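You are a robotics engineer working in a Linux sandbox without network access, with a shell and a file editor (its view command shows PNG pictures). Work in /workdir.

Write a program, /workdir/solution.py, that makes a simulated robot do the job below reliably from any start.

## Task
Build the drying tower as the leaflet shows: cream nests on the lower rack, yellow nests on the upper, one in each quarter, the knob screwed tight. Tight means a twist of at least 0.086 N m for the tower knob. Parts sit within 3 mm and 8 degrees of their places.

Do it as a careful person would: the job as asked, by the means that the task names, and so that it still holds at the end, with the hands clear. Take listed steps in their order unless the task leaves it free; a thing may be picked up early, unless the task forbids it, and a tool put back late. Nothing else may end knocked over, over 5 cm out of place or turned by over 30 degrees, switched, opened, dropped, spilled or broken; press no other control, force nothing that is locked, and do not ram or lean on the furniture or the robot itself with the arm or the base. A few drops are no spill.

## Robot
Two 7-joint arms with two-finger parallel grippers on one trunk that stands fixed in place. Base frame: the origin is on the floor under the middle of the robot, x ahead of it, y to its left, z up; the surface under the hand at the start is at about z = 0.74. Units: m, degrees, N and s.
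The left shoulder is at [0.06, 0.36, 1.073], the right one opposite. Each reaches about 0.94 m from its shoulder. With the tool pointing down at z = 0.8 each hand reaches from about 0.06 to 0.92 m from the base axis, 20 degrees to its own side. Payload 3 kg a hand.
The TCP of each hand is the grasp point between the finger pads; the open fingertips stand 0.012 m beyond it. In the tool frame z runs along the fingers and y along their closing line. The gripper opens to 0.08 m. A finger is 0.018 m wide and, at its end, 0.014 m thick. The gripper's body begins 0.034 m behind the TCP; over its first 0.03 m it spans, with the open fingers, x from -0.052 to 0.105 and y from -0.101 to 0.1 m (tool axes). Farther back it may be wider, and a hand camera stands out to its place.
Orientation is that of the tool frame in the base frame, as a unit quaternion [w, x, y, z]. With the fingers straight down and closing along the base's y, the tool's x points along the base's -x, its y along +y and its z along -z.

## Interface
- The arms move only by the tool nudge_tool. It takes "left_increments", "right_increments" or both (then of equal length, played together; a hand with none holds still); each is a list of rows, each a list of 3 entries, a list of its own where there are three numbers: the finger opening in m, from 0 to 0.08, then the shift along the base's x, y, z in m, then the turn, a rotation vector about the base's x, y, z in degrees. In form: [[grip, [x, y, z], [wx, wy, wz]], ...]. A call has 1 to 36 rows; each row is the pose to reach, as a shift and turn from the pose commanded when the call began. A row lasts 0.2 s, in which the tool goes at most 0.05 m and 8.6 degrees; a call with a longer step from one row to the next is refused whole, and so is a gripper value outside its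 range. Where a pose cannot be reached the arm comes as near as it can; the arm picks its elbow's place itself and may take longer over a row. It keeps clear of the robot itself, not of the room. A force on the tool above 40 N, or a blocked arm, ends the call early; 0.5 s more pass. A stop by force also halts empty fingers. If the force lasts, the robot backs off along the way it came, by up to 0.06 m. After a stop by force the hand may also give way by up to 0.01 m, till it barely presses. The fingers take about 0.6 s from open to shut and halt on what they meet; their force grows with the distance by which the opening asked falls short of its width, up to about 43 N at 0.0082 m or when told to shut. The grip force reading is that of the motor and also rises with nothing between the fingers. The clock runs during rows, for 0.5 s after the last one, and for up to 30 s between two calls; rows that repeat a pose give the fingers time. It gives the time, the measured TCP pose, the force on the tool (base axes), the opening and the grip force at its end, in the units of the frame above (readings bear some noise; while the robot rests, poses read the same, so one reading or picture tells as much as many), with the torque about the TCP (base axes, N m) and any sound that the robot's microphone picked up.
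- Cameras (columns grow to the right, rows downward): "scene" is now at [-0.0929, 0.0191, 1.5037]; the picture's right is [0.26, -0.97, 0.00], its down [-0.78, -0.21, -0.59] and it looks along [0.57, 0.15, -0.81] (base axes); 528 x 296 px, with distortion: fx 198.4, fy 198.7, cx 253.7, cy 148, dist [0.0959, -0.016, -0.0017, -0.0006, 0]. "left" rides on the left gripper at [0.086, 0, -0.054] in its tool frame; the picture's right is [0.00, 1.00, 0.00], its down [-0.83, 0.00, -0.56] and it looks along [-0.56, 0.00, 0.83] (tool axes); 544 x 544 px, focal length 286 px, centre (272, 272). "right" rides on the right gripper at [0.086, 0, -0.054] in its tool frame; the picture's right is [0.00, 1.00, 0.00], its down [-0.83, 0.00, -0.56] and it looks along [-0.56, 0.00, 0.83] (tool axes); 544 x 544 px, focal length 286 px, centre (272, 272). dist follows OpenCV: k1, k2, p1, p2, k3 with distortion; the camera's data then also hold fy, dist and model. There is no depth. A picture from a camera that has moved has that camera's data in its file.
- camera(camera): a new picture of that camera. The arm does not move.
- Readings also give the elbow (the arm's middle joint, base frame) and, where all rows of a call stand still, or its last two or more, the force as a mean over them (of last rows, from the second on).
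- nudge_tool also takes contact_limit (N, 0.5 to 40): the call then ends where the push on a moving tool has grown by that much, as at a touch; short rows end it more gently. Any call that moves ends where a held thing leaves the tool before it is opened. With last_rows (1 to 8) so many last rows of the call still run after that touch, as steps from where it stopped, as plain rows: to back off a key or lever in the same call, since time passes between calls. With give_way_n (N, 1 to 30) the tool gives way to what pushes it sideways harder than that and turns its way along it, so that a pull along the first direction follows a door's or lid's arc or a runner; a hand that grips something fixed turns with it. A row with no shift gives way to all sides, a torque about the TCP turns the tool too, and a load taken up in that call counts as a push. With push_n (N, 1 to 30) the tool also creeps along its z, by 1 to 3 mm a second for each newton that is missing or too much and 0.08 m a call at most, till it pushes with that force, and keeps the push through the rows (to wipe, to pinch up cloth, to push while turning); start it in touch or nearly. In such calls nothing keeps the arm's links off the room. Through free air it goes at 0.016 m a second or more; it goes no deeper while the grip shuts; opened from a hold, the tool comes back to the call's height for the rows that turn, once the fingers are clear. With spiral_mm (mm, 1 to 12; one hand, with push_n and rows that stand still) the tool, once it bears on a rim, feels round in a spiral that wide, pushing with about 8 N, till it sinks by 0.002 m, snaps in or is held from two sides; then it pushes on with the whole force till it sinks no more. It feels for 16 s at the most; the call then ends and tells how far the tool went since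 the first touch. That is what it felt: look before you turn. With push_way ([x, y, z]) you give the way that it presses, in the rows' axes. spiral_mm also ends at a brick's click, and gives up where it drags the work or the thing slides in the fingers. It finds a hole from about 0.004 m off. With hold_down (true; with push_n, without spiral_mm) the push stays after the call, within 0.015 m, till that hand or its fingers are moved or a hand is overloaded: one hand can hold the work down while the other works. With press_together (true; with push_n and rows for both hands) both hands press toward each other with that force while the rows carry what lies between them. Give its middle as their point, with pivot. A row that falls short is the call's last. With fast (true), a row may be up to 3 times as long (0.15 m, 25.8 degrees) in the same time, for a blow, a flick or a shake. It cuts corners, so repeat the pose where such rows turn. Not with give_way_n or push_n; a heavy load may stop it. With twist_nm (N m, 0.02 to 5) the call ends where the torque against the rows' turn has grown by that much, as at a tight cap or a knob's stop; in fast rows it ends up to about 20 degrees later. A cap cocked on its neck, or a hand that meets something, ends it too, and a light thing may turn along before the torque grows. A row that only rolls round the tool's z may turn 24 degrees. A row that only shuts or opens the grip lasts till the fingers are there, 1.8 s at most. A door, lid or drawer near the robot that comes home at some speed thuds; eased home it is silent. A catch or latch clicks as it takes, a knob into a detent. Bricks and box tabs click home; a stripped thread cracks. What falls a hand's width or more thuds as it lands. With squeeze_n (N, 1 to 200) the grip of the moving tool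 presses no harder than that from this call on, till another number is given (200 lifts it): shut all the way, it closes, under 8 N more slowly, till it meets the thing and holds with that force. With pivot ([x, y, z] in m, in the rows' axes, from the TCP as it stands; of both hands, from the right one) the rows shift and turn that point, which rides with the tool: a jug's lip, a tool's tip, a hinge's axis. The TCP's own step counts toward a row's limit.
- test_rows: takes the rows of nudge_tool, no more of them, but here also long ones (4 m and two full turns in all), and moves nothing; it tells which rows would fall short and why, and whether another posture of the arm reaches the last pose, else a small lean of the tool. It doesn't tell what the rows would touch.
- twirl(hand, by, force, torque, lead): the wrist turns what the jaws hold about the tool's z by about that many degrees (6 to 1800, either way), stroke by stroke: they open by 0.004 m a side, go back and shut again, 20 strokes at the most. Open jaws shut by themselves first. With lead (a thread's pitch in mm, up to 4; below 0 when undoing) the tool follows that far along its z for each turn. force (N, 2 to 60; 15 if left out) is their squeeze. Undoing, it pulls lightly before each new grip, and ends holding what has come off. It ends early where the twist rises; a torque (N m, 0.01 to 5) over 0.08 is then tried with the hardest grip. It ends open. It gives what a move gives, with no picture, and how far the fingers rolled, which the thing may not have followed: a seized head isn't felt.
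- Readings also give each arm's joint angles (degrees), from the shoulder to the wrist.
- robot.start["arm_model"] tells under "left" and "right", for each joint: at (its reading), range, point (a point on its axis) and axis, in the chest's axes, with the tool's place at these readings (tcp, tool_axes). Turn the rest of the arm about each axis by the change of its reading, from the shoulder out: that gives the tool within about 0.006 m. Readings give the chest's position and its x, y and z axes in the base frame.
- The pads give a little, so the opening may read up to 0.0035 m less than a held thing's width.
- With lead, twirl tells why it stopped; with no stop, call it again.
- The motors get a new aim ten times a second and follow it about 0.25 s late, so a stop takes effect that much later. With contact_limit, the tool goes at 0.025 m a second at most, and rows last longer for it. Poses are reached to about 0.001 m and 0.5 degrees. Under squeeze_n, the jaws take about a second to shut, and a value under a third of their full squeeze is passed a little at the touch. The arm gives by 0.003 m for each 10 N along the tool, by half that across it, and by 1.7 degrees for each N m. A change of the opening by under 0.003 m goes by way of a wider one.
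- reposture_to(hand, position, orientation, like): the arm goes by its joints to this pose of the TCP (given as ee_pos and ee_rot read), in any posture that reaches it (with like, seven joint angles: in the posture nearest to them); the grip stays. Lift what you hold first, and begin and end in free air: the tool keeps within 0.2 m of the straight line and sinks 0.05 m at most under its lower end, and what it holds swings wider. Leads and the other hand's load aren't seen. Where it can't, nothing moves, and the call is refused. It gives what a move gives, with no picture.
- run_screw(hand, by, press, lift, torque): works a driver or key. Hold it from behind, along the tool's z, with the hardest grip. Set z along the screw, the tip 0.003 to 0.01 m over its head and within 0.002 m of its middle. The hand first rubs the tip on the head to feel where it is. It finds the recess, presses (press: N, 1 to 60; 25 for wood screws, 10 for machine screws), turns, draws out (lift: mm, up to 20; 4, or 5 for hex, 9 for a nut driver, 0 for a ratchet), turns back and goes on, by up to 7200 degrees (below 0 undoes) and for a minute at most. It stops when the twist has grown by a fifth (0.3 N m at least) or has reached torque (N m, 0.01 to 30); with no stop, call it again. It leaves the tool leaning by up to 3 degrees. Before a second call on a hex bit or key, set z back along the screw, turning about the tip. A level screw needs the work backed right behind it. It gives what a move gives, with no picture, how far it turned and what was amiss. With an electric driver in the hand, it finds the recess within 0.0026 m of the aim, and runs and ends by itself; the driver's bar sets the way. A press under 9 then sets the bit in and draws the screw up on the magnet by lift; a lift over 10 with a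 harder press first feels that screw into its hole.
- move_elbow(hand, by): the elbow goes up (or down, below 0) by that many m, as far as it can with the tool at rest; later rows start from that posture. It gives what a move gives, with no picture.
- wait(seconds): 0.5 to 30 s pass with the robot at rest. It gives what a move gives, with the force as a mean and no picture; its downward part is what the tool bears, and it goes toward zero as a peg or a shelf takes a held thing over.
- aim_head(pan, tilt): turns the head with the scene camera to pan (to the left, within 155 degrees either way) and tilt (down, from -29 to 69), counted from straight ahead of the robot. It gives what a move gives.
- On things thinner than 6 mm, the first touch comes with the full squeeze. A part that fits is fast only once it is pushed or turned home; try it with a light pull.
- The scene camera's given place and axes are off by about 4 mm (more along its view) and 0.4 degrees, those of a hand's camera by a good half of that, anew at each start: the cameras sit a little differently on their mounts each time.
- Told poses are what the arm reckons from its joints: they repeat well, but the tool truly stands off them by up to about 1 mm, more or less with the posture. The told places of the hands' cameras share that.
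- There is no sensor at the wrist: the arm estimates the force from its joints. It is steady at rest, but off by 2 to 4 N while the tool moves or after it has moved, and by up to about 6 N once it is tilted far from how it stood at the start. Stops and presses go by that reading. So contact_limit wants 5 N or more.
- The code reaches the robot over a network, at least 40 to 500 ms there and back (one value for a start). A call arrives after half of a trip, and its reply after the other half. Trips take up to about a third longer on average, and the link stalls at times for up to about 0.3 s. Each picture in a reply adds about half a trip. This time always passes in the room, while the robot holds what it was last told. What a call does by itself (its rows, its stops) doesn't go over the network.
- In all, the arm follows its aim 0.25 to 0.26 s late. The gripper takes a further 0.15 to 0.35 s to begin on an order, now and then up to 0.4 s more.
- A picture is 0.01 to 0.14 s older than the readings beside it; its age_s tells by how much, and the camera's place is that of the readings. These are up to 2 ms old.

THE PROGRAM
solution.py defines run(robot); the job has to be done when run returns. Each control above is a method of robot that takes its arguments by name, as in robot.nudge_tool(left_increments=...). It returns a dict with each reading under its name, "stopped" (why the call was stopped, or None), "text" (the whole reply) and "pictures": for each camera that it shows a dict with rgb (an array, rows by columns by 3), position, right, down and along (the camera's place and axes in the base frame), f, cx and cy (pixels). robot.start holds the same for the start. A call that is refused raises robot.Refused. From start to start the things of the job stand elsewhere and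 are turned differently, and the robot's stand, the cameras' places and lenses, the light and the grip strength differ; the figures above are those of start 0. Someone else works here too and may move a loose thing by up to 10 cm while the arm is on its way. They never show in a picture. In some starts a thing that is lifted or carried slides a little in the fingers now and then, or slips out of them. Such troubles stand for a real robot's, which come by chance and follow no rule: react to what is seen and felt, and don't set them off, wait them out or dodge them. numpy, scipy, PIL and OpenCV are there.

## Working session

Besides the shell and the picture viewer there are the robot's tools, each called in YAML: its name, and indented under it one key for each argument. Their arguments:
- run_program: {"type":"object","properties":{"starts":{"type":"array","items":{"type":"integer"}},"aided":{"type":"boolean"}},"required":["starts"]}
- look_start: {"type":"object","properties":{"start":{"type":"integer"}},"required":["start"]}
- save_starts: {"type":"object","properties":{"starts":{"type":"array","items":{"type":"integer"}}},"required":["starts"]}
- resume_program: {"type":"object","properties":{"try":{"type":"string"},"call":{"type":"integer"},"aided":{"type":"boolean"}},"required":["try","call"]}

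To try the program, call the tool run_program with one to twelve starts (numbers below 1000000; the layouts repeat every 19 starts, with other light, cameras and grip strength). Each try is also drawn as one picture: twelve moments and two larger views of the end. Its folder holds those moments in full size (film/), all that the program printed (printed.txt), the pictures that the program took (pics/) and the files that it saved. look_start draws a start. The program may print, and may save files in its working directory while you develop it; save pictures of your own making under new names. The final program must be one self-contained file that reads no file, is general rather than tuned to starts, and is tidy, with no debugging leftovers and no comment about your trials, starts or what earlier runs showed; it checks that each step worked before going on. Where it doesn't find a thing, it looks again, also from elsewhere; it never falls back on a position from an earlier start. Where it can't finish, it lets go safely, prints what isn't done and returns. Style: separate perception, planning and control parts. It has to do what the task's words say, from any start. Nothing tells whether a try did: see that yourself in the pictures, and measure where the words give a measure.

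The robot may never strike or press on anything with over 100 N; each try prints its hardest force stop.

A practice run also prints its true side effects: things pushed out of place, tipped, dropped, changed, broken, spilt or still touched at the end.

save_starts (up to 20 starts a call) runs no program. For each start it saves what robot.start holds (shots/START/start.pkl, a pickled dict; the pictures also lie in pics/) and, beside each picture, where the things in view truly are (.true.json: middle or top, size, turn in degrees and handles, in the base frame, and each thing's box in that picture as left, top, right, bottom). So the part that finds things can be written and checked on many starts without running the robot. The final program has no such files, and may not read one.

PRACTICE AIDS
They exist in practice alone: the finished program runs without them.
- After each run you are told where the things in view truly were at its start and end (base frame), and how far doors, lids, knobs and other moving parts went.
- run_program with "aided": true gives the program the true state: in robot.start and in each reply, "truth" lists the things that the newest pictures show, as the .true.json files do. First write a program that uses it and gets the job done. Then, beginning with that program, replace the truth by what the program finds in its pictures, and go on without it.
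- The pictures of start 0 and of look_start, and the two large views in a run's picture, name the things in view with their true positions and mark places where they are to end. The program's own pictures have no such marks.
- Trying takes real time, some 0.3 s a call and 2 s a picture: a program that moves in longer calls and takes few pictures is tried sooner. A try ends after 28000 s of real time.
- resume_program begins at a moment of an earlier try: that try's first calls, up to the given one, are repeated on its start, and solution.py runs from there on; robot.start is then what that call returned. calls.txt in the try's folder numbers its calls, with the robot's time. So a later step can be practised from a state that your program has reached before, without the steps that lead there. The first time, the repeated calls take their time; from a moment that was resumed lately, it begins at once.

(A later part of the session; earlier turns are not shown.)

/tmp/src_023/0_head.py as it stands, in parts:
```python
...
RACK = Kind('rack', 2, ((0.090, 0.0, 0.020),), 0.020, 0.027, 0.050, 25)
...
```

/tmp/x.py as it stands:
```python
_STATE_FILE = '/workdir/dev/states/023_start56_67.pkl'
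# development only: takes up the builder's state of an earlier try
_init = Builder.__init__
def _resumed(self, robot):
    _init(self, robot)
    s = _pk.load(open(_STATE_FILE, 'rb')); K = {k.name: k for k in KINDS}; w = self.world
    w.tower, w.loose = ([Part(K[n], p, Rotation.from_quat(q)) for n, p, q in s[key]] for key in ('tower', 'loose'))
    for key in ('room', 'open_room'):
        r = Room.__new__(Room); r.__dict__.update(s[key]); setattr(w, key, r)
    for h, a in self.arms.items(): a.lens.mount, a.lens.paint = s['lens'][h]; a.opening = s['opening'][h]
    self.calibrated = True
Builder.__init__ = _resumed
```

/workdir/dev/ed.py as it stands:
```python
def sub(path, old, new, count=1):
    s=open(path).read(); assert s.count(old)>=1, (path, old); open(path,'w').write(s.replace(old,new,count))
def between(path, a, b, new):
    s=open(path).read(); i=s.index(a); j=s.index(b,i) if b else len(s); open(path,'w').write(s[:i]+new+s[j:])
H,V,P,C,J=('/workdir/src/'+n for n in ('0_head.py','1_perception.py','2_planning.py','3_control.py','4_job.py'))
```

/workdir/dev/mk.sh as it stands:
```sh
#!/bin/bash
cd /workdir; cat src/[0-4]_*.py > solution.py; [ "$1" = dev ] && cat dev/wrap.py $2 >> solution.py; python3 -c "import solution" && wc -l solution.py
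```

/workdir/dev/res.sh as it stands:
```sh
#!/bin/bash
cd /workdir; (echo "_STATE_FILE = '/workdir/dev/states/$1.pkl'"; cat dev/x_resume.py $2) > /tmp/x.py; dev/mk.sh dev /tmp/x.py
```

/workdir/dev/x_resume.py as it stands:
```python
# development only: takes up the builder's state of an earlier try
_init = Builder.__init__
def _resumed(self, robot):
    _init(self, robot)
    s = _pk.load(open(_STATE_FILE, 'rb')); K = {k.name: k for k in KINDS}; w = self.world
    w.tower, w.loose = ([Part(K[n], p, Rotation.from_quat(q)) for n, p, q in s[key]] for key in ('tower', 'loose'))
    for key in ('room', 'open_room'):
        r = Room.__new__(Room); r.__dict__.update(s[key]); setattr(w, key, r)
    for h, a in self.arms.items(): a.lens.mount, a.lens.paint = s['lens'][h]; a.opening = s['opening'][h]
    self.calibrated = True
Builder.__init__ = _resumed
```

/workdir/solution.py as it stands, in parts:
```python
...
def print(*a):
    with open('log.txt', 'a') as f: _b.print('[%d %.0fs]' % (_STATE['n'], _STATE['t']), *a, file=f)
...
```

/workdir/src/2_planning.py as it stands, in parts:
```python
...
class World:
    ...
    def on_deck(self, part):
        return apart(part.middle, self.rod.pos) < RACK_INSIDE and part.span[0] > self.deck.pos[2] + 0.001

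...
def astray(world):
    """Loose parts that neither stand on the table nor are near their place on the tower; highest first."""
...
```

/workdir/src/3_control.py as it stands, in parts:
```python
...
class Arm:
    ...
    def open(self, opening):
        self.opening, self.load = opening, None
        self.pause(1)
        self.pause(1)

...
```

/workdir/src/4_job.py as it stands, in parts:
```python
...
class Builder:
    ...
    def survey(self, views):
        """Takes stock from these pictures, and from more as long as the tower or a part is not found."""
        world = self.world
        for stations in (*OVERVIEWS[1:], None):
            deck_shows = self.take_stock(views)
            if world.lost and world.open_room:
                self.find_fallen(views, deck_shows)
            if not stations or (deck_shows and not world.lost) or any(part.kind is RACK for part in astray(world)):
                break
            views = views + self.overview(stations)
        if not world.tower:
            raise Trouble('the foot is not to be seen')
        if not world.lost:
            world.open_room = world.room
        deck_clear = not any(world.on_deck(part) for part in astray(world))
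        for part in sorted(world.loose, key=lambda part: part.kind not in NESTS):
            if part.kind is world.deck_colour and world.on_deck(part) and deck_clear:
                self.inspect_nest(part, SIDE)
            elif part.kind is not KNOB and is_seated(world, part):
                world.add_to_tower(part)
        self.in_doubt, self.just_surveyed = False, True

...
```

resume_program:
  try: "023_start56"
  call: 67
  aided: true

```text
start 56: the program ran to its end; ended at 1008 s after 390 calls; force stops 0; side effects: none; picture: runs/025_start56/film.png
truly, at the start (base frame, m): tower foot middle [0.544, 0.091, 0.796], turned -64.0 degrees; pink mesh rack middle [0.415, 0.404, 0.75], turned -89.0 degrees; cream steamed nest middle [0.369, 0.073, 0.748], turned 104.0 degrees; cream steamed nest middle [0.356, -0.194, 0.748], turned -144.0 degrees; cream steamed nest middle [0.389, -0.108, 0.748], turned 32.0 degrees; cream steamed nest middle [0.642, -0.096, 0.748], turned -107.0 degrees; pink mesh rack middle [0.653, 0.312, 0.75], turned 85.0 degrees; yellow steamed nest middle [0.695, 0.011, 0.748], turned -166.0 degrees; yellow steamed nest middle [0.489, -0.158, 0.748], turned 132.0 degrees; yellow steamed nest middle [0.524, -0.253, 0.748], turned -46.0 degrees; yellow steamed nest middle [0.661, -0.207, 0.748], turned 49.0 degrees; bamboo spacer middle [0.375, -0.024, 0.757], turned -114.0 degrees; tower knob middle [0.487, 0.276, 0.757], turned -97.0 degrees; lid middle [0.858, -0.5, 1.067], turned -80.0 degrees; ribbed sleeve middle [0.55, 0.58, 0.759], turned -90.0 degrees; sunflower oil bottle middle [0.858, -0.5, 0.936], turned -80.0 degrees
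truly, at the end (base frame, m): pink mesh rack middle [0.542, 0.091, 0.774], turned -93.0 degrees; cream steamed nest middle [0.503, 0.057, 0.776], turned 114.0 degrees; cream steamed nest middle [0.509, 0.131, 0.776], turned -146.0 degrees; pink mesh rack middle [0.542, 0.09, 0.828], turned 87.0 degrees; yellow steamed nest middle [0.582, 0.126, 0.83], turned -143.0 degrees; yellow steamed nest middle [0.508, 0.13, 0.83], turned 124.0 degrees; yellow steamed nest middle [0.503, 0.055, 0.83], turned -104.0 degrees; yellow steamed nest middle [0.577, 0.051, 0.83], turned 26.0 degrees; tower knob middle [0.542, 0.091, 0.855], turned -118.0 degrees; slotted ribbon die middle [0.44, 0.58, 0.747], turned -60.0 degrees; lid middle [0.638, -0.6, 0.888], turned -90.0 degrees; ribbed sleeve middle [0.55, 0.58, 0.759], turned -90.0 degrees; brass noodle die middle [0.4, 0.66, 0.747], turned -90.0 degrees; sample tin middle [0.638, -0.6, 0.84], turned -90.0 degrees; pipe barrel middle [0.62, 0.67, 0.792], turned -90.0 degrees; lock ring middle [0.4, 0.75, 0.748], turned -90.0 degrees
troubles 0 | [390 1008s] The tower is built and its knob is tight. | cpu 31
```

```bash
cd /workdir && dev/res.sh 023_start66_474
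```

```text
1920 solution.py
```

resume_program:
  try: "023_start66"
  call: 474
  aided: true

```text
start 66: the program ran to its end; ended at 1799 s after 223 calls; force stops 0; side effects: none; picture: runs/026_start66/film.png
truly, at the start (base frame, m): tower foot middle [0.548, 0.047, 0.796], turned -95.0 degrees; pink mesh rack middle [0.414, 0.372, 0.75], turned -12.0 degrees; cream steamed nest middle [0.41, 0.019, 0.748], turned 159.0 degrees; cream steamed nest middle [0.684, -0.118, 0.748], turned 107.0 degrees; cream steamed nest middle [0.45, -0.241, 0.748], turned 160.0 degrees; cream steamed nest middle [0.73, -0.233, 0.748], turned 68.0 degrees; pink mesh rack middle [0.652, 0.284, 0.75], turned -91.0 degrees; yellow steamed nest middle [0.632, -0.211, 0.748], turned 3.0 degrees; yellow steamed nest middle [0.451, -0.089, 0.748], turned 15.0 degrees; yellow steamed nest middle [0.365, -0.238, 0.748], turned -97.0 degrees; yellow steamed nest middle [0.583, -0.083, 0.748], turned -168.0 degrees; bamboo spacer middle [0.518, 0.194, 0.757], turned 167.0 degrees; tower knob middle [0.391, 0.133, 0.757], turned 37.0 degrees; leaflet middle [0.869, 0.05, 0.873], turned -90.0 degrees; lid middle [0.858, -0.55, 1.067], turned -80.0 degrees; ribbed sleeve middle [0.55, 0.53, 0.759], turned -90.0 degrees
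truly, at the end (base frame, m): tower foot middle [0.607, 0.055, 0.796], turned -97.0 degrees; pink mesh rack middle [0.607, 0.055, 0.828], turned -1.0 degrees; cream steamed nest middle [0.643, 0.017, 0.776], turned 143.0 degrees; cream steamed nest middle [0.572, 0.092, 0.776], turned -99.0 degrees; cream steamed nest middle [0.571, 0.018, 0.776], turned 101.0 degrees; pink mesh rack middle [0.607, 0.055, 0.774], turned -91.0 degrees; yellow steamed nest middle [0.57, 0.019, 0.83], turned 18.0 degrees; yellow steamed nest middle [0.645, 0.09, 0.83], turned 10.0 degrees; yellow steamed nest middle [0.572, 0.093, 0.83], turned -103.0 degrees; yellow steamed nest middle [0.643, 0.018, 0.83], turned -143.0 degrees; tower knob middle [0.607, 0.055, 0.855], turned -171.0 degrees; slotted ribbon die middle [0.44, 0.53, 0.747], turned -60.0 degrees; brass noodle die middle [0.4, 0.61, 0.747], turned -90.0 degrees; ribbed sleeve middle [0.55, 0.53, 0.759], turned -90.0 degrees; lid middle [0.638, -0.65, 0.888], turned -90.0 degrees; sample tin middle [0.638, -0.65, 0.84], turned -90.0 degrees
troubles 0 | [223 1799s] The tower is built and its knob is tight. | cpu 36
```

```bash
cd /workdir && cut -c1-200 runs/026_start66/log.txt | tail -30; dev/res.sh 023_start67_399
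```

```text
[13 1107s] stock [('yel', 0.646, 0.093, 0.822), ('yel', 0.646, 0.02, 0.822), ('yel', 0.57, 0.093, 0.822), ('yel', 0.571, 0.016, 0.822)] ['knob']
[19 1125s] fallen knob [0.316 0.15  0.758] (array([0.3156, 0.1494, 0.7583]), array([ 0.02,  0.03, -1.  ]))
[24 1142s] A yellow nest lies 1.0 mm from its place.
[33 1166s] A yellow nest lies 0.9 mm from its place.
[41 1188s] A yellow nest lies 1.2 mm from its place.
[49 1210s] A yellow nest lies 1.6 mm from its place.
[49 1210s] Moving a knob aside.
[75 1265s] stock [('yel', 0.646, 0.094, 0.822), ('yel', 0.571, 0.016, 0.822), ('yel', 0.646, 0.02, 0.822), ('yel', 0.57, 0.092, 0.822)] ['knob']
[81 1284s] fallen knob [0.393 0.133 0.758] (array([0.3902, 0.1317, 0.7561]), array([0.19, 0.94, 0.3 ]))
[91 1318s] A yellow nest lies 1.0 mm from its place.
[98 1336s] A yellow nest lies 1.8 mm from its place.
[104 1351s] A yellow nest lies 0.7 mm from its place.
[111 1372s] A yellow nest lies 1.3 mm from its place.
[111 1372s] Moving a knob aside.
[143 1447s] stock [('yel', 0.646, 0.093, 0.822), ('yel', 0.646, 0.02, 0.822), ('yel', 0.571, 0.016, 0.822), ('yel', 0.57, 0.092, 0.822)] ['knob']
[149 1464s] fallen knob [0.378 0.1   0.762] (array([0.3772, 0.1007, 0.7575]), array([0., 0., 1.]))
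[153 1476s] A yellow nest lies 1.0 mm from its place.
[162 1500s] A yellow nest lies 0.9 mm from its place.
[166 1508s] A yellow nest lies 1.8 mm from its place.
[174 1529s] A yellow nest lies 1.2 mm from its place.
[197 1578s] A yellow nest lies 0.6 mm from its place.
[213 1615s] The knob went 5.7 mm down the rod.
[216 1786s] STOPPED twirl the twist at the wrist rose to the torque asked for
[223 1799s] The tower is built and its knob is tight.
1920 solution.py
```

resume_program:
  try: "023_start67"
  call: 399
  aided: true

```text
start 67: the program ran to its end; ended at 1567 s after 279 calls; force stops 0; side effects: none; picture: runs/027_start67/film.png
truly, at the start (base frame, m): tower foot middle [0.628, 0.185, 0.796], turned -12.0 degrees; pink mesh rack middle [0.518, 0.468, 0.75], turned -94.0 degrees; cream steamed nest middle [0.488, -0.002, 0.748], turned -26.0 degrees; cream steamed nest middle [0.764, 0.02, 0.748], turned 64.0 degrees; cream steamed nest middle [0.687, -0.078, 0.748], turned -68.0 degrees; cream steamed nest middle [0.768, 0.163, 0.748], turned -135.0 degrees; pink mesh rack middle [0.772, 0.464, 0.75], turned -81.0 degrees; yellow steamed nest middle [0.576, 0.023, 0.748], turned 158.0 degrees; yellow steamed nest middle [0.524, -0.12, 0.748], turned -53.0 degrees; yellow steamed nest middle [0.673, 0.016, 0.748], turned -102.0 degrees; yellow steamed nest middle [0.751, -0.155, 0.748], turned 176.0 degrees; bamboo spacer middle [0.457, 0.263, 0.757], turned -104.0 degrees; tower knob middle [0.475, 0.15, 0.757], turned 3.0 degrees; slotted ribbon die middle [0.54, 0.63, 0.747], turned -60.0 degrees; ribbed sleeve middle [0.65, 0.63, 0.759], turned -90.0 degrees; leaflet middle [0.972, 0.106, 0.873], turned -91.0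 degrees
truly, at the end (base frame, m): tower foot middle [0.59, 0.13, 0.796], turned -12.0 degrees; pink mesh rack middle [0.589, 0.13, 0.774], turned -90.0 degrees; cream steamed nest middle [0.626, 0.092, 0.776], turned -90.0 degrees; cream steamed nest middle [0.627, 0.166, 0.776], turned 98.0 degrees; cream steamed nest middle [0.553, 0.168, 0.776], turned -83.0 degrees; cream steamed nest middle [0.552, 0.094, 0.776], turned -130.0 degrees; pink mesh rack middle [0.647, 0.233, 0.782], turned -75.0 degrees; yellow steamed nest middle [0.6, -0.094, 0.748], turned 169.0 degrees; yellow steamed nest middle [0.524, -0.12, 0.748], turned -53.0 degrees; yellow steamed nest middle [0.718, -0.047, 0.748], turned -131.0 degrees; yellow steamed nest middle [0.751, -0.155, 0.748], turned 176.0 degrees; bamboo spacer middle [0.589, 0.129, 0.801], turned -109.0 degrees; tower knob middle [0.465, 0.265, 0.757], turned -37.0 degrees; slotted ribbon die middle [0.54, 0.63, 0.747], turned -60.0 degrees; lid middle [0.738, -0.55, 0.888], turned -90.0 degrees; brass noodle die middle [0.5, 0.71, 0.747], turned -90.0 degrees
troubles 13 | [279 1567s] Not done: cream nest, cream nest, cream nest, cream nest, rack, yellow nest, yellow nest, yellow nest, yellow nest, knob. | cpu 126
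```

```bash
cd /workdir && cut -c1-200 runs/027_start67/log.txt | tail -30
```

```text
[77 1039s] fallen rack [0.65  0.255 0.784] (array([0.6467, 0.234 , 0.7826]), array([0.15, 0.33, 0.93]))
[83 1058s] Trouble: the tower is not where it was.
[96 1084s] stock [('yel', 0.719, -0.048, 0.74), ('yel', 0.6, -0.094, 0.74), ('yel', 0.525, -0.121, 0.74), ('yel', 0.751, -0.155, 0.74), ('kno', 0.465, 0.266, 0.74), ('cre', 0.551, 0.094, 0.768), ('cre
[101 1103s] fallen rack [0.649 0.255 0.786] (array([0.6464, 0.2338, 0.7827]), array([0.15, 0.32, 0.93]))
[104 1113s] Trouble: the tower is not where it was.
[116 1137s] stock [('yel', 0.718, -0.048, 0.74), ('yel', 0.6, -0.094, 0.74), ('yel', 0.524, -0.12, 0.74), ('yel', 0.751, -0.155, 0.74), ('kno', 0.465, 0.266, 0.74), ('cre', 0.551, 0.093, 0.768), ('cre
[123 1160s] fallen rack [0.638 0.233 0.8  ] (array([0.6461, 0.2337, 0.7827]), array([0.15, 0.32, 0.94]))
[127 1174s] Trouble: the tower is not where it was.
[139 1200s] stock [('yel', 0.719, -0.048, 0.74), ('yel', 0.524, -0.12, 0.74), ('yel', 0.6, -0.094, 0.74), ('yel', 0.751, -0.156, 0.74), ('kno', 0.465, 0.266, 0.74), ('cre', 0.627, 0.092, 0.768), ('cre
[144 1219s] fallen rack [0.639 0.233 0.8  ] (array([0.6463, 0.2337, 0.7826]), array([0.15, 0.32, 0.93]))
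[148 1229s] Trouble: the tower is not where it was.
[159 1251s] stock [('yel', 0.718, -0.048, 0.74), ('yel', 0.599, -0.095, 0.74), ('yel', 0.525, -0.121, 0.74), ('yel', 0.751, -0.156, 0.74), ('kno', 0.464, 0.266, 0.74), ('cre', 0.551, 0.094, 0.768), ('
[166 1274s] fallen rack [0.638 0.233 0.8  ] (array([0.6469, 0.2341, 0.7828]), array([0.16, 0.33, 0.93]))
[168 1280s] Trouble: the tower is not where it was.
[181 1307s] stock [('yel', 0.718, -0.048, 0.74), ('yel', 0.599, -0.095, 0.74), ('yel', 0.524, -0.12, 0.74), ('yel', 0.751, -0.156, 0.74), ('kno', 0.465, 0.266, 0.74), ('cre', 0.551, 0.094, 0.768), ('c
[186 1326s] fallen rack [0.638 0.233 0.801] (array([0.6466, 0.2341, 0.7826]), array([0.16, 0.33, 0.93]))
[190 1337s] Trouble: the tower is not where it was.
[205 1368s] stock [('yel', 0.719, -0.048, 0.74), ('yel', 0.6, -0.094, 0.74), ('yel', 0.524, -0.12, 0.74), ('yel', 0.751, -0.156, 0.74), ('kno', 0.464, 0.266, 0.74), ('cre', 0.551, 0.094, 0.768), ('cre
[210 1387s] fallen rack [0.652 0.254 0.785] (array([0.6465, 0.2341, 0.7823]), array([0.15, 0.32, 0.93]))
[212 1394s] Trouble: the tower is not where it was.
[224 1417s] stock [('yel', 0.719, -0.048, 0.74), ('yel', 0.599, -0.094, 0.74), ('yel', 0.524, -0.12, 0.74), ('yel', 0.751, -0.156, 0.74), ('kno', 0.465, 0.266, 0.74), ('cre', 0.626, 0.092, 0.768), ('c
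[231 1440s] fallen rack [0.639 0.233 0.8  ] (array([0.6467, 0.2342, 0.7828]), array([0.16, 0.33, 0.93]))
[236 1454s] Trouble: the tower is not where it was.
[247 1477s] stock [('yel', 0.719, -0.048, 0.74), ('yel', 0.6, -0.095, 0.74), ('yel', 0.524, -0.12, 0.74), ('yel', 0.751, -0.156, 0.74), ('kno', 0.465, 0.266, 0.74), ('cre', 0.551, 0.094, 0.768), ('cre
[252 1496s] fallen rack [0.65  0.254 0.785] (array([0.6465, 0.2339, 0.7824]), array([0.15, 0.33, 0.93]))
[256 1506s] Trouble: the tower is not where it was.
[269 1533s] stock [('yel', 0.719, -0.048, 0.74), ('yel', 0.599, -0.094, 0.74), ('yel', 0.525, -0.12, 0.74), ('yel', 0.751, -0.155, 0.74), ('kno', 0.465, 0.266, 0.74), ('cre', 0.551, 0.094, 0.768), ('c
[274 1552s] fallen rack [0.651 0.255 0.785] (array([0.6466, 0.2341, 0.7824]), array([0.15, 0.33, 0.93]))
[276 1559s] Trouble: the tower is not where it was.
[279 1567s] Not done: cream nest, cream nest, cream nest, cream nest, rack, yellow nest, yellow nest, yellow nest, yellow nest, knob.
```

```bash
cd /workdir && cat > /tmp/e4.py <<'EOF'
exec(open('/workdir/dev/ed.py').read())
sub(J,"deck_clear = not any(world.on_deck(part) for part in astray(world))","deck_clear = not any(world.on_deck(part) or part.kind is RACK for part in astray(world))")
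EOF
python3 /tmp/e4.py; dev/res.sh 023_start67_399
```

```text
1920 solution.py
```

resume_program:
  try: "023_start67"
  call: 399
  aided: true

```text
start 67: the program ran to its end; ended at 1418 s after 200 calls; force stops 0; side effects: none; picture: runs/028_start67/film.png
truly, at the start (base frame, m): tower foot middle [0.628, 0.185, 0.796], turned -12.0 degrees; pink mesh rack middle [0.518, 0.468, 0.75], turned -94.0 degrees; cream steamed nest middle [0.488, -0.002, 0.748], turned -26.0 degrees; cream steamed nest middle [0.764, 0.02, 0.748], turned 64.0 degrees; cream steamed nest middle [0.687, -0.078, 0.748], turned -68.0 degrees; cream steamed nest middle [0.768, 0.163, 0.748], turned -135.0 degrees; pink mesh rack middle [0.772, 0.464, 0.75], turned -81.0 degrees; yellow steamed nest middle [0.576, 0.023, 0.748], turned 158.0 degrees; yellow steamed nest middle [0.524, -0.12, 0.748], turned -53.0 degrees; yellow steamed nest middle [0.673, 0.016, 0.748], turned -102.0 degrees; yellow steamed nest middle [0.751, -0.155, 0.748], turned 176.0 degrees; bamboo spacer middle [0.457, 0.263, 0.757], turned -104.0 degrees; tower knob middle [0.475, 0.15, 0.757], turned 3.0 degrees; slotted ribbon die middle [0.54, 0.63, 0.747], turned -60.0 degrees; ribbed sleeve middle [0.65, 0.63, 0.759], turned -90.0 degrees; leaflet middle [0.972, 0.106, 0.873], turned -91.0 degrees
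truly, at the end (base frame, m): pink mesh rack middle [0.587, 0.131, 0.774], turned -97.0 degrees; cream steamed nest middle [0.556, 0.174, 0.776], turned -90.0 degrees; cream steamed nest middle [0.546, 0.1, 0.776], turned -137.0 degrees; pink mesh rack middle [0.587, 0.131, 0.828], turned -7.0 degrees; yellow steamed nest middle [0.629, 0.163, 0.83], turned -153.0 degrees; yellow steamed nest middle [0.619, 0.089, 0.83], turned -56.0 degrees; yellow steamed nest middle [0.555, 0.172, 0.83], turned -133.0 degrees; yellow steamed nest middle [0.546, 0.099, 0.83], turned -176.0 degrees; tower knob middle [0.587, 0.131, 0.855], turned -60.0 degrees; slotted ribbon die middle [0.54, 0.63, 0.747], turned -60.0 degrees; lid middle [0.738, -0.55, 0.888], turned -90.0 degrees; brass noodle die middle [0.5, 0.71, 0.747], turned -90.0 degrees; sample tin middle [0.738, -0.55, 0.84], turned -90.0 degrees; ribbed sleeve middle [0.65, 0.63, 0.759], turned -90.0 degrees
troubles 0 | [200 1418s] The tower is built and its knob is tight. | cpu 26
```

```bash
cd /workdir && cut -c1-200 runs/028_start67/log.txt | tail -40
```

```text
[12 866s] stock [('yel', 0.719, -0.048, 0.74), ('yel', 0.599, -0.094, 0.74), ('yel', 0.524, -0.12, 0.74), ('yel', 0.751, -0.156, 0.74), ('kno', 0.464, 0.266, 0.74), ('cre', 0.551, 0.094, 0.768), ('cre
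[17 885s] fallen rack [0.65  0.255 0.785] (array([0.6463, 0.2338, 0.7825]), array([0.15, 0.32, 0.93]))
[17 885s] Moving a rack aside.
[44 940s] stock [('rac', 0.675, 0.341, 0.74), ('yel', 0.719, -0.048, 0.74), ('yel', 0.599, -0.094, 0.74), ('yel', 0.525, -0.12, 0.74), ('yel', 0.751, -0.156, 0.74), ('kno', 0.465, 0.266, 0.74), ('cre'
[49 959s] A cream nest lies 0.3 mm from its place.
[55 974s] A cream nest lies 0.7 mm from its place.
[59 980s] A cream nest lies 0.8 mm from its place.
[67 1001s] A cream nest lies 1.0 mm from its place.
[84 1036s] The rack went 9.4 mm down the rod.
[113 1088s] A yellow nest lies 1.1 mm from its place.
[135 1129s] A yellow nest lies 0.6 mm from its place.
[157 1169s] A yellow nest lies 1.2 mm from its place.
[176 1206s] A yellow nest lies 0.6 mm from its place.
[191 1236s] The knob went 5.4 mm down the rod.
[194 1407s] STOPPED twirl the twist at the wrist rose to the torque asked for
[200 1418s] The tower is built and its knob is tight.
```

```bash
cd /workdir && cat src/1_perception.py
```

```text
# ======================================================================================
# Perception
# ======================================================================================

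def ramp(value, zero, one):
    return np.clip((value - zero) / (one - zero), 0, 1)


# How much a pixel looks like each part, from log(red/green) and log(blue/green) counted from
# the table's paint. A rack is known by its mesh.
COLOURS = {
    FOOT: lambda r, b: ramp(r, 0.17, 0.37) * ramp(r, 0.85, 0.70) * ramp(b, -0.55, -0.35) * ramp(b, 0.30, 0.18),
    RACK: lambda r, b: ramp(r + b, 0.50, 1.00) * ramp(r, 0.40, 0.55) * ramp(r - b, 1.10, 0.90),
    CREAM: lambda r, b: ramp(r, 0.12, 0.21) * ramp(r + b, 0.45, 0.33) * ramp(r - b, 0.72, 0.58) * ramp(b, 0.20, 0.10),
    YELLOW: lambda r, b: ramp(b, -0.45, -0.95) * ramp(r, 0.15, 0.30),
    SPACER: lambda r, b: ramp(b, -0.12, -0.32) * ramp(r, 0.28, 0.10),
    KNOB: lambda r, b: ramp(r, 0.55, 0.85) * ramp(r - b, 0.60, 0.85) * ramp(b, -0.40, -0.20),
    'table': lambda r, b: ramp(r, 0.20, 0.12) * ramp(r, -0.25, -0.15) * ramp(np.abs(b), 0.22, 0.14),
}

AREA_CORNER, AREA_SIZE = np.array([0.15, -0.65]), np.array([0.95, 1.45])      # where the hands can work


@dataclass
class Lens:
    """What is learnt about one hand camera: its shift and turn on the mount, and its colour cast."""
    mount: np.ndarray = field(default_factory=lambda: np.zeros(6))
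    paint: np.ndarray = field(default_factory=lambda: np.zeros(2))


class View:
    """One picture of a hand camera, with its geometry."""

    def __init__(self, picture, lens, tcp, opening):
        self.lens, self.tcp = lens, tcp
        self.focal = float(picture['f'])
        self.centre = np.array([picture['cx'], picture['cy']]) - 0.5
        self.told_origin = np.array(picture['position'], float)
        axes = np.array([picture['right'], picture['down'], picture['along']], float).T
        self.told_axes = Rotation.from_matrix(axes).as_matrix()
        rgb = np.asarray(picture['rgb'], np.float32)[..., :3]
        self.light = np.log(rgb.sum(2) + 12)
        logs = np.log(cv2.GaussianBlur(rgb, (0, 0), 0.9) + 3)
        self.chroma = logs[..., [0, 2]] - logs[..., [1]]
        self.chroma[rgb[..., :2].min(2) >= 245] = (0.08, -0.22)      # of all parts, only cream is ever overexposed
        rows, columns = np.indices(self.light.shape)
        down, side = (rows - self.centre[1]) / self.focal, np.abs(columns - self.centre[0]) / self.focal
        between_fingers = side < (opening / 2 - 0.004) / 0.108
        self.clear = (down < 0.22) | (between_fingers & (down < 0.70))
        self.shades = {}
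        self.set_mount(lens.mount)

    def set_mount(self, mount, sway=np.zeros(6)):
        """Places the camera; sway is a shift and turn of the whole hand from its told pose."""
        lean = Rotation.from_rotvec(sway[3:]).as_matrix()
        self.axes = lean @ self.told_axes @ Rotation.from_rotvec(mount[3:]).as_matrix()
        self.origin = self.tcp + sway[:3] + lean @ (self.told_origin + self.told_axes @ mount[:3] - self.tcp)

    def paint(self):
        """The table's colour in this picture; the light is not the same all over the table."""
        chroma = self.chroma[self.clear][::7]
        table = chroma[np.abs(chroma - self.lens.paint).max(1) < 0.15]
        return np.median(table, axis=0) if len(table) > 1000 else self.lens.paint

    def shade(self, colour):
        if colour not in self.shades:
            red, blue = np.moveaxis(self.chroma - self.paint(), 2, 0)
            self.shades[colour] = COLOURS[colour](red, blue).astype(np.float32)
        return self.shades[colour]

    def small_parts(self):
        """Where nests, spacer or knob are, any of which may hide a rack."""
        if 'small' not in self.shades:
            blobs = (sum(self.shade(kind) for kind in (CREAM, YELLOW, SPACER, KNOB)) > 0.6).astype(np.uint8)
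            self.shades['small'] = cv2.dilate(cv2.morphologyEx(blobs, cv2.MORPH_OPEN, disc(5)), disc(2)) > 0
        return self.shades['small']

    def project(self, points):
        local = (points - self.origin) @ self.axes
        return local[..., :2] / np.maximum(local[..., 2:], 1e-3) * self.focal + self.centre

    def rays(self, pixels):
        flat = (pixels - self.centre) / self.focal
        rays = np.concatenate([flat, np.ones_like(flat[..., :1])], -1) @ self.axes.T
        return rays / np.linalg.norm(rays, axis=-1, keepdims=True)

    def on_table(self, pixels):
        rays = self.rays(pixels)
        return self.origin + rays * (TABLE - self.origin[2]) / rays[..., 2:]

    def sample(self, image, points):
        """The image's values at a grid of points in space; zero outside the picture."""
        pixels = self.project(points).astype(np.float32)
        return cv2.remap(image.astype(np.float32), pixels[..., 0], pixels[..., 1], cv2.INTER_LINEAR)


def level_grid(corner, size, cell, z):
    """Points of a level grid, indexed [x, y]."""
    x, y = np.meshgrid(*(c + np.arange(0, s, cell) for c, s in zip(corner, size)), indexing='ij')
    return np.dstack([x, y, np.full_like(x, z)])


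def disc(radius):
    return cv2.getStructuringElement(cv2.MORPH_ELLIPSE, (2 * round(radius) + 1,) * 2)


# ---- Camera calibration from the table's own pattern ----

def measure_paint(views):
    chroma = np.concatenate([view.chroma[view.clear][::7] for view in views])
    return np.median(chroma[(chroma[:, 0] < 0) & (np.abs(chroma[:, 1] + 0.25) < 0.3)], axis=0)


def table_matches(views):
    """Pixels that show the same speck of the table top, for each pair of views."""
    corner, cell = views[0].tcp[:2] - 0.3, 0.001
    grid = level_grid(corner, (0.6, 0.6), cell, TABLE)
    plans = []
    for view in views:
        light = view.sample(view.light, grid)
        specks = cv2.GaussianBlur(light, (0, 0), 1.2) - cv2.GaussianBlur(light, (0, 0), 6)
        bare = (view.sample(view.shade('table') * view.clear, grid) > 0.5).astype(np.uint8)
        bare = cv2.erode(cv2.morphologyEx(bare, cv2.MORPH_CLOSE, disc(6)), disc(14))
        plans.append((np.clip(128 + 600 * specks, 0, 255).astype(np.uint8), bare))
    matches = []
    for i, j in combinations(range(len(views)), 2):
        (first, bare_first), (second, bare_second) = plans[i], plans[j]
        start = cv2.goodFeaturesToTrack(first, 60, 0.01, 12, mask=bare_first & bare_second, blockSize=9)
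        if start is None:
            continue
        there, found, _ = cv2.calcOpticalFlowPyrLK(first, second, start, None, maxLevel=2)
        back, returned, _ = cv2.calcOpticalFlowPyrLK(second, first, there, None, maxLevel=2)
        good = (found & returned).ravel().astype(bool) & (apart(back, start).ravel() < 0.3)
        spots = [np.c_[corner + p[good, 0, ::-1] * cell, np.full(good.sum(), TABLE)] for p in (start, there)]
        matches.append((i, j, views[i].project(spots[0]), views[j].project(spots[1])))
    return matches


def calibrate(views):
    """Sets the lens that these views share. Returns the median miss of the matches, in pixels."""
    lens = views[0].lens
    lens.paint = measure_paint(views)
    stand = [next(k for k, other in enumerate(views) if np.linalg.norm(other.tcp - view.tcp) < 0.01)
             for view in views]
    spread = np.r_[[0.004] * 3, [0.006] * 3, np.tile([0.0006] * 3 + [0.003] * 3, max(stand) + 1)]
    errors = np.zeros(len(spread))

    def misses(errors):
        values = (errors * spread).reshape(-1, 6)
        for view, k in zip(views, stand):
            view.set_mount(values[0], values[1 + k])
        return np.concatenate([(views[j].project(views[i].on_table(a)) - b).ravel() for i, j, a, b in matches])

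    def residuals(errors):
        scaled = misses(errors) / tolerance
        return np.r_[0.4 * np.sign(scaled) * np.sqrt(np.log1p(scaled ** 2)), errors]

    for view in views:
        view.shades.clear()
    for tolerance in (2.0, 0.5, 0.3):
        matches = table_matches(views)
        if sum(len(match[2]) for match in matches) < 40:
            return np.inf
        errors = least_squares(residuals, errors, max_nfev=20).x
        miss = np.median(np.abs(misses(errors)))
    lens.mount = (errors * spread)[:6]
    for view in views:
        view.set_mount(lens.mount)
    return miss


# ---- Parts: their outlines along the camera's rays, and fitting these to a picture ----

def in_frame_of(part, view, rays):
    axes = part.rot.as_matrix()
    return (view.origin - part.pos) @ axes, rays @ axes


def off_cylinder(origin, rays, radius, bottom, top):
    """By how much each ray misses a cylinder round the z axis; negative where it hits."""
    (x, y, z), (dx, dy, dz) = origin - UP * (bottom + top) / 2, rays.T
    sin, cos = np.hypot(dx, dy) + 1e-9, np.abs(dz) + 1e-9
    across = np.abs(x * dy - y * dx) / sin
    along = np.abs(z * sin - (x * dx + y * dy) * dz / sin) - sin * (top - bottom) / 2
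    off_rim = np.hypot(np.maximum(along, 0) / cos, across) - radius
    off_end = np.maximum(across - radius, along - cos * np.sqrt(np.maximum(radius ** 2 - across ** 2, 0)))
    return np.where(np.abs(off_rim) < np.abs(off_end), off_rim, off_end)


def off_body(part, view, rays):
    origin, rays = in_frame_of(part, view, rays)
    return np.min([off_cylinder(origin, rays, *cylinder) for cylinder in part.kind.body], axis=0)


def off_colour(part, view, rays):
    """By how much each ray misses what is seen of the part in its own colour."""
    if part.kind is not RACK:
        return off_body(part, view, rays)
    origin, rays = in_frame_of(part, view, rays)
    slope = rays[:, :2] / np.minimum(rays[:, 2:], -1e-6)
    floor, spokes, rim = (origin[:2] + slope * (z - origin[2]) for z in (RACK_FLOOR, SPOKE_TOP, RACK.height))
    off_spokes = np.maximum(np.minimum(floor, spokes), -np.maximum(floor, spokes)).min(1) - SPOKE_HALF_WIDTH
    return np.max([np.hypot(*floor.T) - RACK_INSIDE, np.hypot(*rim.T) - RACK_INSIDE,
                   -off_cylinder(origin, rays, HUB_RADIUS, RACK_FLOOR, RACK.height), -off_spokes], axis=0)


@dataclass
class Patch:
    """The usable pixels round a part in one picture."""
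    view: View
    rays: np.ndarray
    colour: np.ndarray
    table: np.ndarray
    seen: float       # share of the part that is in the picture and not hidden

    def near_outline(self, part, reach):
        near = np.flatnonzero(np.abs(off_colour(part, self.view, self.rays)) < reach)
        near = near[::len(near) // 3000 + 1]
        return Patch(self.view, self.rays[near], self.colour[near], self.table[near], self.seen)

    def misfit(self, part, blur):
        return 0.5 - 0.5 * np.tanh(off_colour(part, self.view, self.rays) / blur) - self.colour

    def rate(self, part, edge):
        """The part's match, share seen and share of table round it."""
        off, outline = off_colour(part, self.view, self.rays), off_body(part, self.view, self.rays)
        inside, outside = (off < -edge) & (off > -0.008), (off > edge) & (off < 0.004 + edge)
        return (share(self.colour, inside) - share(self.colour, outside), self.seen,
                share(self.table, (outline > 0.003) & (outline < 0.012)))


def share(values, where):
    return values[where].mean() if where.any() else 0.0


def patch_round(part, view, covers):
    reach = part.kind.radius + 0.015
    box = part.rot.apply(list(product((-reach, reach), (-reach, reach), (-0.01, part.kind.height + 0.01)))) + part.pos
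    corners = np.clip(view.project(box), -300, 850)
    low, high = corners.min(0).astype(int), corners.max(0).astype(int) + 1
    step = max(1, int(np.sqrt(np.prod(high - low) / 15000)))
    pixels = np.mgrid[low[0]:high[0]:step, low[1]:high[1]:step].reshape(2, -1).T
    rays = view.rays(pixels)
    inside = np.clip(pixels, 0, np.array(view.clear.shape[::-1]) - 1)
    index = inside[:, 1], inside[:, 0]
    usable = (inside == pixels).all(1) & view.clear[index]
    for cover in covers:
        usable &= off_body(cover, view, rays) > 0.002
    body = off_body(part, view, rays) < 0
    seen = (body & usable).sum() / max(body.sum(), 1)
    if part.kind is RACK:
        usable &= ~view.small_parts()[index]
    return Patch(view, rays[usable], view.shade(part.kind)[index][usable], view.shade('table')[index][usable], seen)


@dataclass
class Sighting:
    part: Part
    match: float      # 1 where the colour fills the outline and ends at it
    seen: float
    on_table: float   # share of table top round the outline
    distance: float

    @property
    def good(self):
        return self.match > 0.72 and self.seen > 0.3

    def bears_out(self, part, within):
        """Whether a part that was expected is there."""
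        return self.match > 0.5 and self.seen > 0.2 and np.linalg.norm(self.part.pos - part.pos) < within


def quality(sighting):
    return sighting.match + 0.3 * sighting.seen - 0.3 * sighting.distance


# The ways in which a guess may be off, as rows of a likely shift and turn in the base frame.
MOVES = np.diag([0.01, 0.01, 0.01, 0.15, 0.15, 0.15])
UP_AND_DOWN = MOVES[[2]]


def level_moves(kind):
    return MOVES[[0, 1, 5] if kind is RACK else [0, 1]]


def moved(part, change):
    rot = Rotation.from_rotvec(change[3:]) * part.rot
    return Part(part.kind, part.middle + change[:3] - rot.apply(UP) * part.kind.height / 2, rot)


def fit(part, *views, covers=(), moves=None):
    """Moves a guess till its outline fits the pictures. Covers are parts that may hide it."""
    moves = level_moves(part.kind) if moves is None else moves
    guess, amounts = part, np.zeros(len(moves))
    distance = max(np.linalg.norm(part.pos - view.origin) for view in views)
    pixel = distance / views[0].focal
    for blur in (0.003, 0.0015, max(0.0005, pixel)):
        patches = [patch_round(part, view, covers) for view in views]
        edges = [patch.near_outline(part, 4 * blur) for patch in patches]
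        if min(len(edge.rays) for edge in edges) < 30:
            return Sighting(part, 0, 0, 0, distance)

        def residuals(amounts):
            trial = moved(guess, amounts @ moves)
            return np.concatenate([edge.misfit(trial, blur) for edge in edges] + [0.5 * amounts])

        amounts = least_squares(residuals, amounts, loss='soft_l1', f_scale=0.3, xtol=1e-3, max_nfev=15).x
        part = moved(guess, amounts @ moves)
    return Sighting(part, *np.mean([patch.rate(part, max(0.001, pixel)) for patch in patches], axis=0), distance)


def rod_shows(rack, view):
    """Whether the rod stands out of a held rack's hub, hiding the mesh behind it."""
    heights = RACK.height + np.linspace(0.006, 0.011, 6)
    points = rack.pos + np.outer(heights, rack.rot.apply(UP))
    return view.sample(view.shade(RACK), points[None]).mean() < 0.4


def with_spokes(part, view):
    """A rack turned about its axis so that its spokes lie as in the picture; any other part as it is."""
    if part.kind is not RACK:
        return part
    angles, radii = np.meshgrid(np.radians(np.arange(360)), np.arange(0.022, 0.07, 0.002))
    ring = np.dstack([radii * np.cos(angles), radii * np.sin(angles), np.full_like(radii, 0.007)])
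    ring = part.pos + ring @ part.rot.as_matrix().T
    wood = view.sample((1 - view.shade(RACK)) * view.clear * ~view.small_parts(), ring).reshape(-1, 90).sum(0)
    return replace(part, rot=part.rot * turn(np.argmax(sum(np.roll(wood, k) for k in range(-3, 4)))))


def detect(kind, view, base=TABLE, covers=()):
    """All sightings of such parts that stand at the height base."""
    cell = 0.0025
    grid = level_grid(AREA_CORNER, AREA_SIZE, cell, base + kind.height / 2)
    shade = np.maximum(view.shade(RACK), view.small_parts()) if kind is RACK and base > TABLE else view.shade(kind)
    colour = view.sample(shade * view.clear, grid)
    inner, outer = disc(kind.radius / cell), disc(kind.radius / cell * 1.4)
    within, whole = (cv2.filter2D(colour, -1, kernel.astype(np.float32), borderType=cv2.BORDER_CONSTANT)
                     for kernel in (inner, outer))
    score = within / inner.sum() - (whole - within) / (outer.sum() - inner.sum())
    sightings = []
    for _ in range(kind.count + 3):
        peak = np.unravel_index(np.argmax(score), score.shape)
        if score[peak] < 0.3:
            break
        score[apart(grid, grid[peak]) < 1.5 * kind.radius + 0.005] = 0
        sighting = fit(with_spokes(Part(kind, at_height(grid[peak], base)), view), view, covers=covers)
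        if sighting.good:
            sightings.append(sighting)
    return sightings


def support(part, views, covers):
    """How well a part matches in all pictures that should show it. A far or partial view counts for little."""
    sightings = [fit(part, view, covers=covers) for view in views if patch_round(part, view, covers).seen > 0.4]
    weights = [sighting.seen ** 4 / sighting.distance ** 2 for sighting in sightings]
    matches = [sighting.match * (apart(sighting.part.pos, part.pos) < 0.015) for sighting in sightings]
    return np.dot(matches, weights) / (sum(weights) + 0.3)


def confirmed(sightings, views, covers):
    """The parts that the other pictures bear out, best first."""
    parts = []
    for sighting in sorted(sightings, key=quality, reverse=True):
        part = sighting.part
        if all(other.kind is not part.kind or np.linalg.norm(other.pos - part.pos) > 0.018 for other in parts):
            parts.append(part)
    rated = sorted(((support(part, views, covers), part) for part in parts), key=lambda pair: -pair[0])
    return [part for rating, part in rated if rating > 0.68]


def find_on_table(kind, views, covers):
    sightings = [sighting for view in views for sighting in detect(kind, view, covers=covers)]
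    return confirmed([sighting for sighting in sightings if sighting.on_table > 0.3], views, covers)


def find_in_rack(kind, rack, views, covers):
    sightings = [sighting for view in views for sighting in detect(kind, view, rack.pos[2] + RACK_FLOOR, covers)]
    inside = RACK_INSIDE - kind.radius + 0.008
    return confirmed([sighting for sighting in sightings if apart(sighting.part.pos, rack.pos) < inside], views, covers)


# ---- Parts that have fallen, and may lie any way up on anything ----

def colour_votes(kind, views, known, corner, size, cell):
    """Points in space, with how much the pictures show there of a part's colour that the known parts do not explain."""
    grids = [level_grid(corner, size, cell, TABLE + z) for z in np.arange(0.01, 0.14, 2 * cell)]
    kernel = disc(0.6 * kind.radius / cell).astype(np.float32)
    kernel /= kernel.sum()
    votes, voters = np.zeros((2, len(grids), *grids[0].shape[:2]), np.float32)
    for view in views:
        colour = view.shade(kind) * view.clear * ~hidden_by([part for part in known if part.kind is kind], view)
        for level, grid in enumerate(grids):
            votes[level] += cv2.filter2D(view.sample(colour, grid), -1, kernel)
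            voters[level] += cv2.filter2D(view.sample(view.clear, grid), -1, kernel)
    return np.reshape(grids, (-1, 3)), (votes / (voters + 0.5)).ravel()


def centre_of_votes(points, votes, reach):
    peak = np.argmax(votes)
    near = (np.linalg.norm(points - points[peak], axis=1) < reach) & (votes > 0.85 * votes[peak])
    return points[near].mean(0)


def likely_spots(kind, views, known, room):
    """Where a missing part may be, within the room that was free while no part was missing."""
    points, votes = colour_votes(kind, views, known, AREA_CORNER, AREA_SIZE, 0.005)
    votes, spots = votes * (room.gap(points) > 0.005), []
    while len(spots) < 3 and votes.max() > 0.35:
        spots.append(centre_of_votes(points, votes, kind.radius + 0.02))
        votes[apart(points, spots[-1]) < kind.radius + 0.03] = 0
    return spots


def find_any_way_up(kind, spot, views, known):
    """The part near a spot, from close pictures that one hand took; or None."""
    points, votes = colour_votes(kind, views, known, spot[:2] - 0.03, (0.06, 0.06), 0.003)
    votes *= np.abs(points[:, 2] - spot[2]) < 0.04
    if votes.max() < 0.3:
        return None
    middle = spot if kind is RACK else centre_of_votes(points, votes, 0.04)
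    tilts = {RACK: (20,), KNOB: (45, 90, 135)}.get(kind, (45, 90))
    rots = [tip(0, 0), tip(0, 180 if kind is KNOB else 0)] + [tip(*way) for way in product(range(0, 360, 60), tilts)]
    covers = [part for part in known if part.kind in (kind, ROD) and apart(part.pos, middle) > 0.012]
    sightings = []
    for rot in rots:
        guess = with_spokes(Part(kind, middle - rot.apply(UP) * kind.height / 2, rot), views[0])
        sightings.append(fit(guess, *views, covers=covers, moves=MOVES))
    found = max(sightings, key=lambda sighting: sighting.match).part
    if found.axis[2] < 0 and kind is not KNOB:      # the others are alike at both ends
        found = flipped(found)
    sighting = fit(with_spokes(found, views[0]), *views, covers=covers, moves=MOVES)
    if sighting.part.tilt < (3 if kind is RACK else 12):
        upright = Part(kind, sighting.part.middle - UP * kind.height / 2, turn(sighting.part.yaw))
        sighting = fit(upright, *views, covers=covers, moves=np.vstack([level_moves(kind), UP_AND_DOWN]))
    return sighting.part if sighting.match > 0.55 else None


# ---- Everything else on and round the table ----

def hidden_by(parts, view):
    """The pixels that these parts cover, with a margin."""
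    pixels = np.indices(view.clear.shape)[::-1, ::2, ::2].reshape(2, -1).T
    rays = view.rays(pixels)
    hidden = np.zeros(len(rays), np.uint8)
    for part in parts:
        hidden |= off_body(part, view, rays) < 0.006
    size = view.clear.shape[::-1]
    return cv2.resize(hidden.reshape(size[1] // 2, -1), size, interpolation=cv2.INTER_NEAREST) > 0


def accounted_for(view, parts):
    """The pixels that show the table top or one of these parts."""
    return (hidden_by(parts, view) | (view.shade('table') > 0.5)) & view.clear


class Room:
    """Free space, in level slices: what a camera has seen the table through, and all above that."""
    CELL, STEP, LEVELS = 0.005, 0.02, 15

    def __init__(self, views, parts):
        masks = [accounted_for(view, parts) for view in views]
        self.grid = level_grid(AREA_CORNER, AREA_SIZE, self.CELL, TABLE)
        free = np.zeros(self.grid.shape[:2], np.uint8)
        self.slices = []
        for level in range(self.LEVELS):
            for view, mask in zip(views, masks):
                free |= view.sample(mask, self.grid + UP * level * self.STEP) > 0.5
            free = cv2.morphologyEx(cv2.morphologyEx(free, cv2.MORPH_CLOSE, disc(2)), cv2.MORPH_OPEN, disc(3))
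            if level == 0:
                self.bare = self.depth(free)
                free |= self.overhang(free)
            self.slices.append(self.depth(free))
        self.slices = np.array(self.slices + [np.ones(free.shape)])

    def overhang(self, top):
        """The cells that a hand may hang over: a strip round the table, and all on the robot's side."""
        if not top.any():
            return top
        table = cv2.fillConvexPoly(np.zeros_like(top), cv2.convexHull(cv2.findNonZero(top)), 1)
        near_edge = np.median(top.argmax(0)[top.any(0)])
        depth = self.depth(table)
        return ((depth < 0.015) & (depth > -0.05)) | (np.arange(len(top)) < near_edge + 3)[:, None]

    def depth(self, inside):
        """How far each cell is inside a region; negative outside."""
        inner, outer = (cv2.distanceTransform(mask, cv2.DIST_L2, 5) for mask in (inside, 1 - inside))
        return np.where(inside, inner - 0.5, 0.5 - outer) * self.CELL

    def cell(self, points):
        index = np.rint((points[..., :2] - AREA_CORNER) / self.CELL).astype(int)
        return tuple(np.moveaxis(np.clip(index, 0, np.array(self.bare.shape) - 1), -1, 0))

    def gap(self, points):
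        level = np.clip((points[..., 2] - TABLE) // self.STEP, 0, self.LEVELS).astype(int)
        return self.slices[(level, *self.cell(points))]

    def strangers(self, view, parts, xy, reach):
        """Whether the picture shows an unknown thing near a place, where the table was bare."""
        grid = level_grid(xy - reach, (2 * reach, 2 * reach), 0.002, TABLE)
        unknown = view.sample(view.clear & ~accounted_for(view, parts), grid) > 0.5
        unknown &= (self.bare[self.cell(grid)] > 0.015) & (apart(grid, xy) < reach)
        return cv2.erode(unknown.astype(np.uint8), disc(5), borderValue=0).any()
```

```bash
cd /workdir && dev/mk.sh && cp -r src /tmp/src_029 && grep -n -i "truth\|open(\|pickle\|start\b" solution.py; python3 -m pyflakes solution.py 2>&1 | head; awk 'length>120' solution.py; python3 - <<'EOF'
import ast,re
s=open('/workdir/solution.py').read(); t=ast.parse(s)
names=[n.name for n in ast.walk(t) if isinstance(n,(ast.FunctionDef,ast.ClassDef))]+[x.id for n in t.body if isinstance(n,ast.Assign) for y in n.targets for x in ast.walk(y) if isinstance(x,ast.Name)]
print([n for n in names if len(re.findall(r'\b'+n+r'\b',s))<2])
EOF
```

```text
1873 solution.py
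264:        start = cv2.goodFeaturesToTrack(first, 60, 0.01, 12, mask=bare_first & bare_second, blockSize=9)
265:        if start is None:
267:        there, found, _ = cv2.calcOpticalFlowPyrLK(first, second, start, None, maxLevel=2)
269:        good = (found & returned).ravel().astype(bool) & (apart(back, start).ravel() < 0.3)
270:        spots = [np.c_[corner + p[good, 0, ::-1] * cell, np.full(good.sum(), TABLE)] for p in (start, there)]
1085:def off_track(points, start, end):
1086:    run = end[:2] - start[:2]
1087:    along = np.clip((points[..., :2] - start[:2]) @ run / (run @ run + 1e-9), 0, 1)
1088:    return apart(points, start[:2] + along[..., None] * run)
1200:    for start, end in zip(waypoints, waypoints[1:]):
1201:        change = end - start
1203:        legs.append(start + np.outer(np.arange(1, count + 1) / count, change))
1207:def route(world, hand, start, end, points):
1209:    wanted = min(GOOD_GAP, clearance(world, np.array([start, end]), points).min() - 0.002)
1210:    floor, fallback = max(min(start[2], HIGH + 0.03), end[2]), (-np.inf, [end])
1213:    for z, back_start, back_end in ways:
1214:        first, last = raised(start, z - start[2]), raised(end, z - end[2])
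1215:        corners = [start, first, first - [back_start, 0, 0, 0, 0], last - [back_end, 0, 0, 0, 0], last, end]
1217:        poses = np.concatenate(in_steps([start] + corners, 0.015, 7))
1240:        self.reply = robot.start
1350:            self.open(kind.opening)
1353:    def open(self, opening):
1361:        self.open(self.load.kind.opening)
1631:        arm.open(kind.opening)
1650:        arm.open(FOOT.opening)
1676:        arm.open(NEST_OPENING_IN_RACK)
1722:        arm.open(kind.opening)
1738:        arm.open(KNOB.opening)
1825:                arm.open(min(arm.width + 0.02, WIDE_OPEN))
python3.13: No module named pyflakes
[]
```

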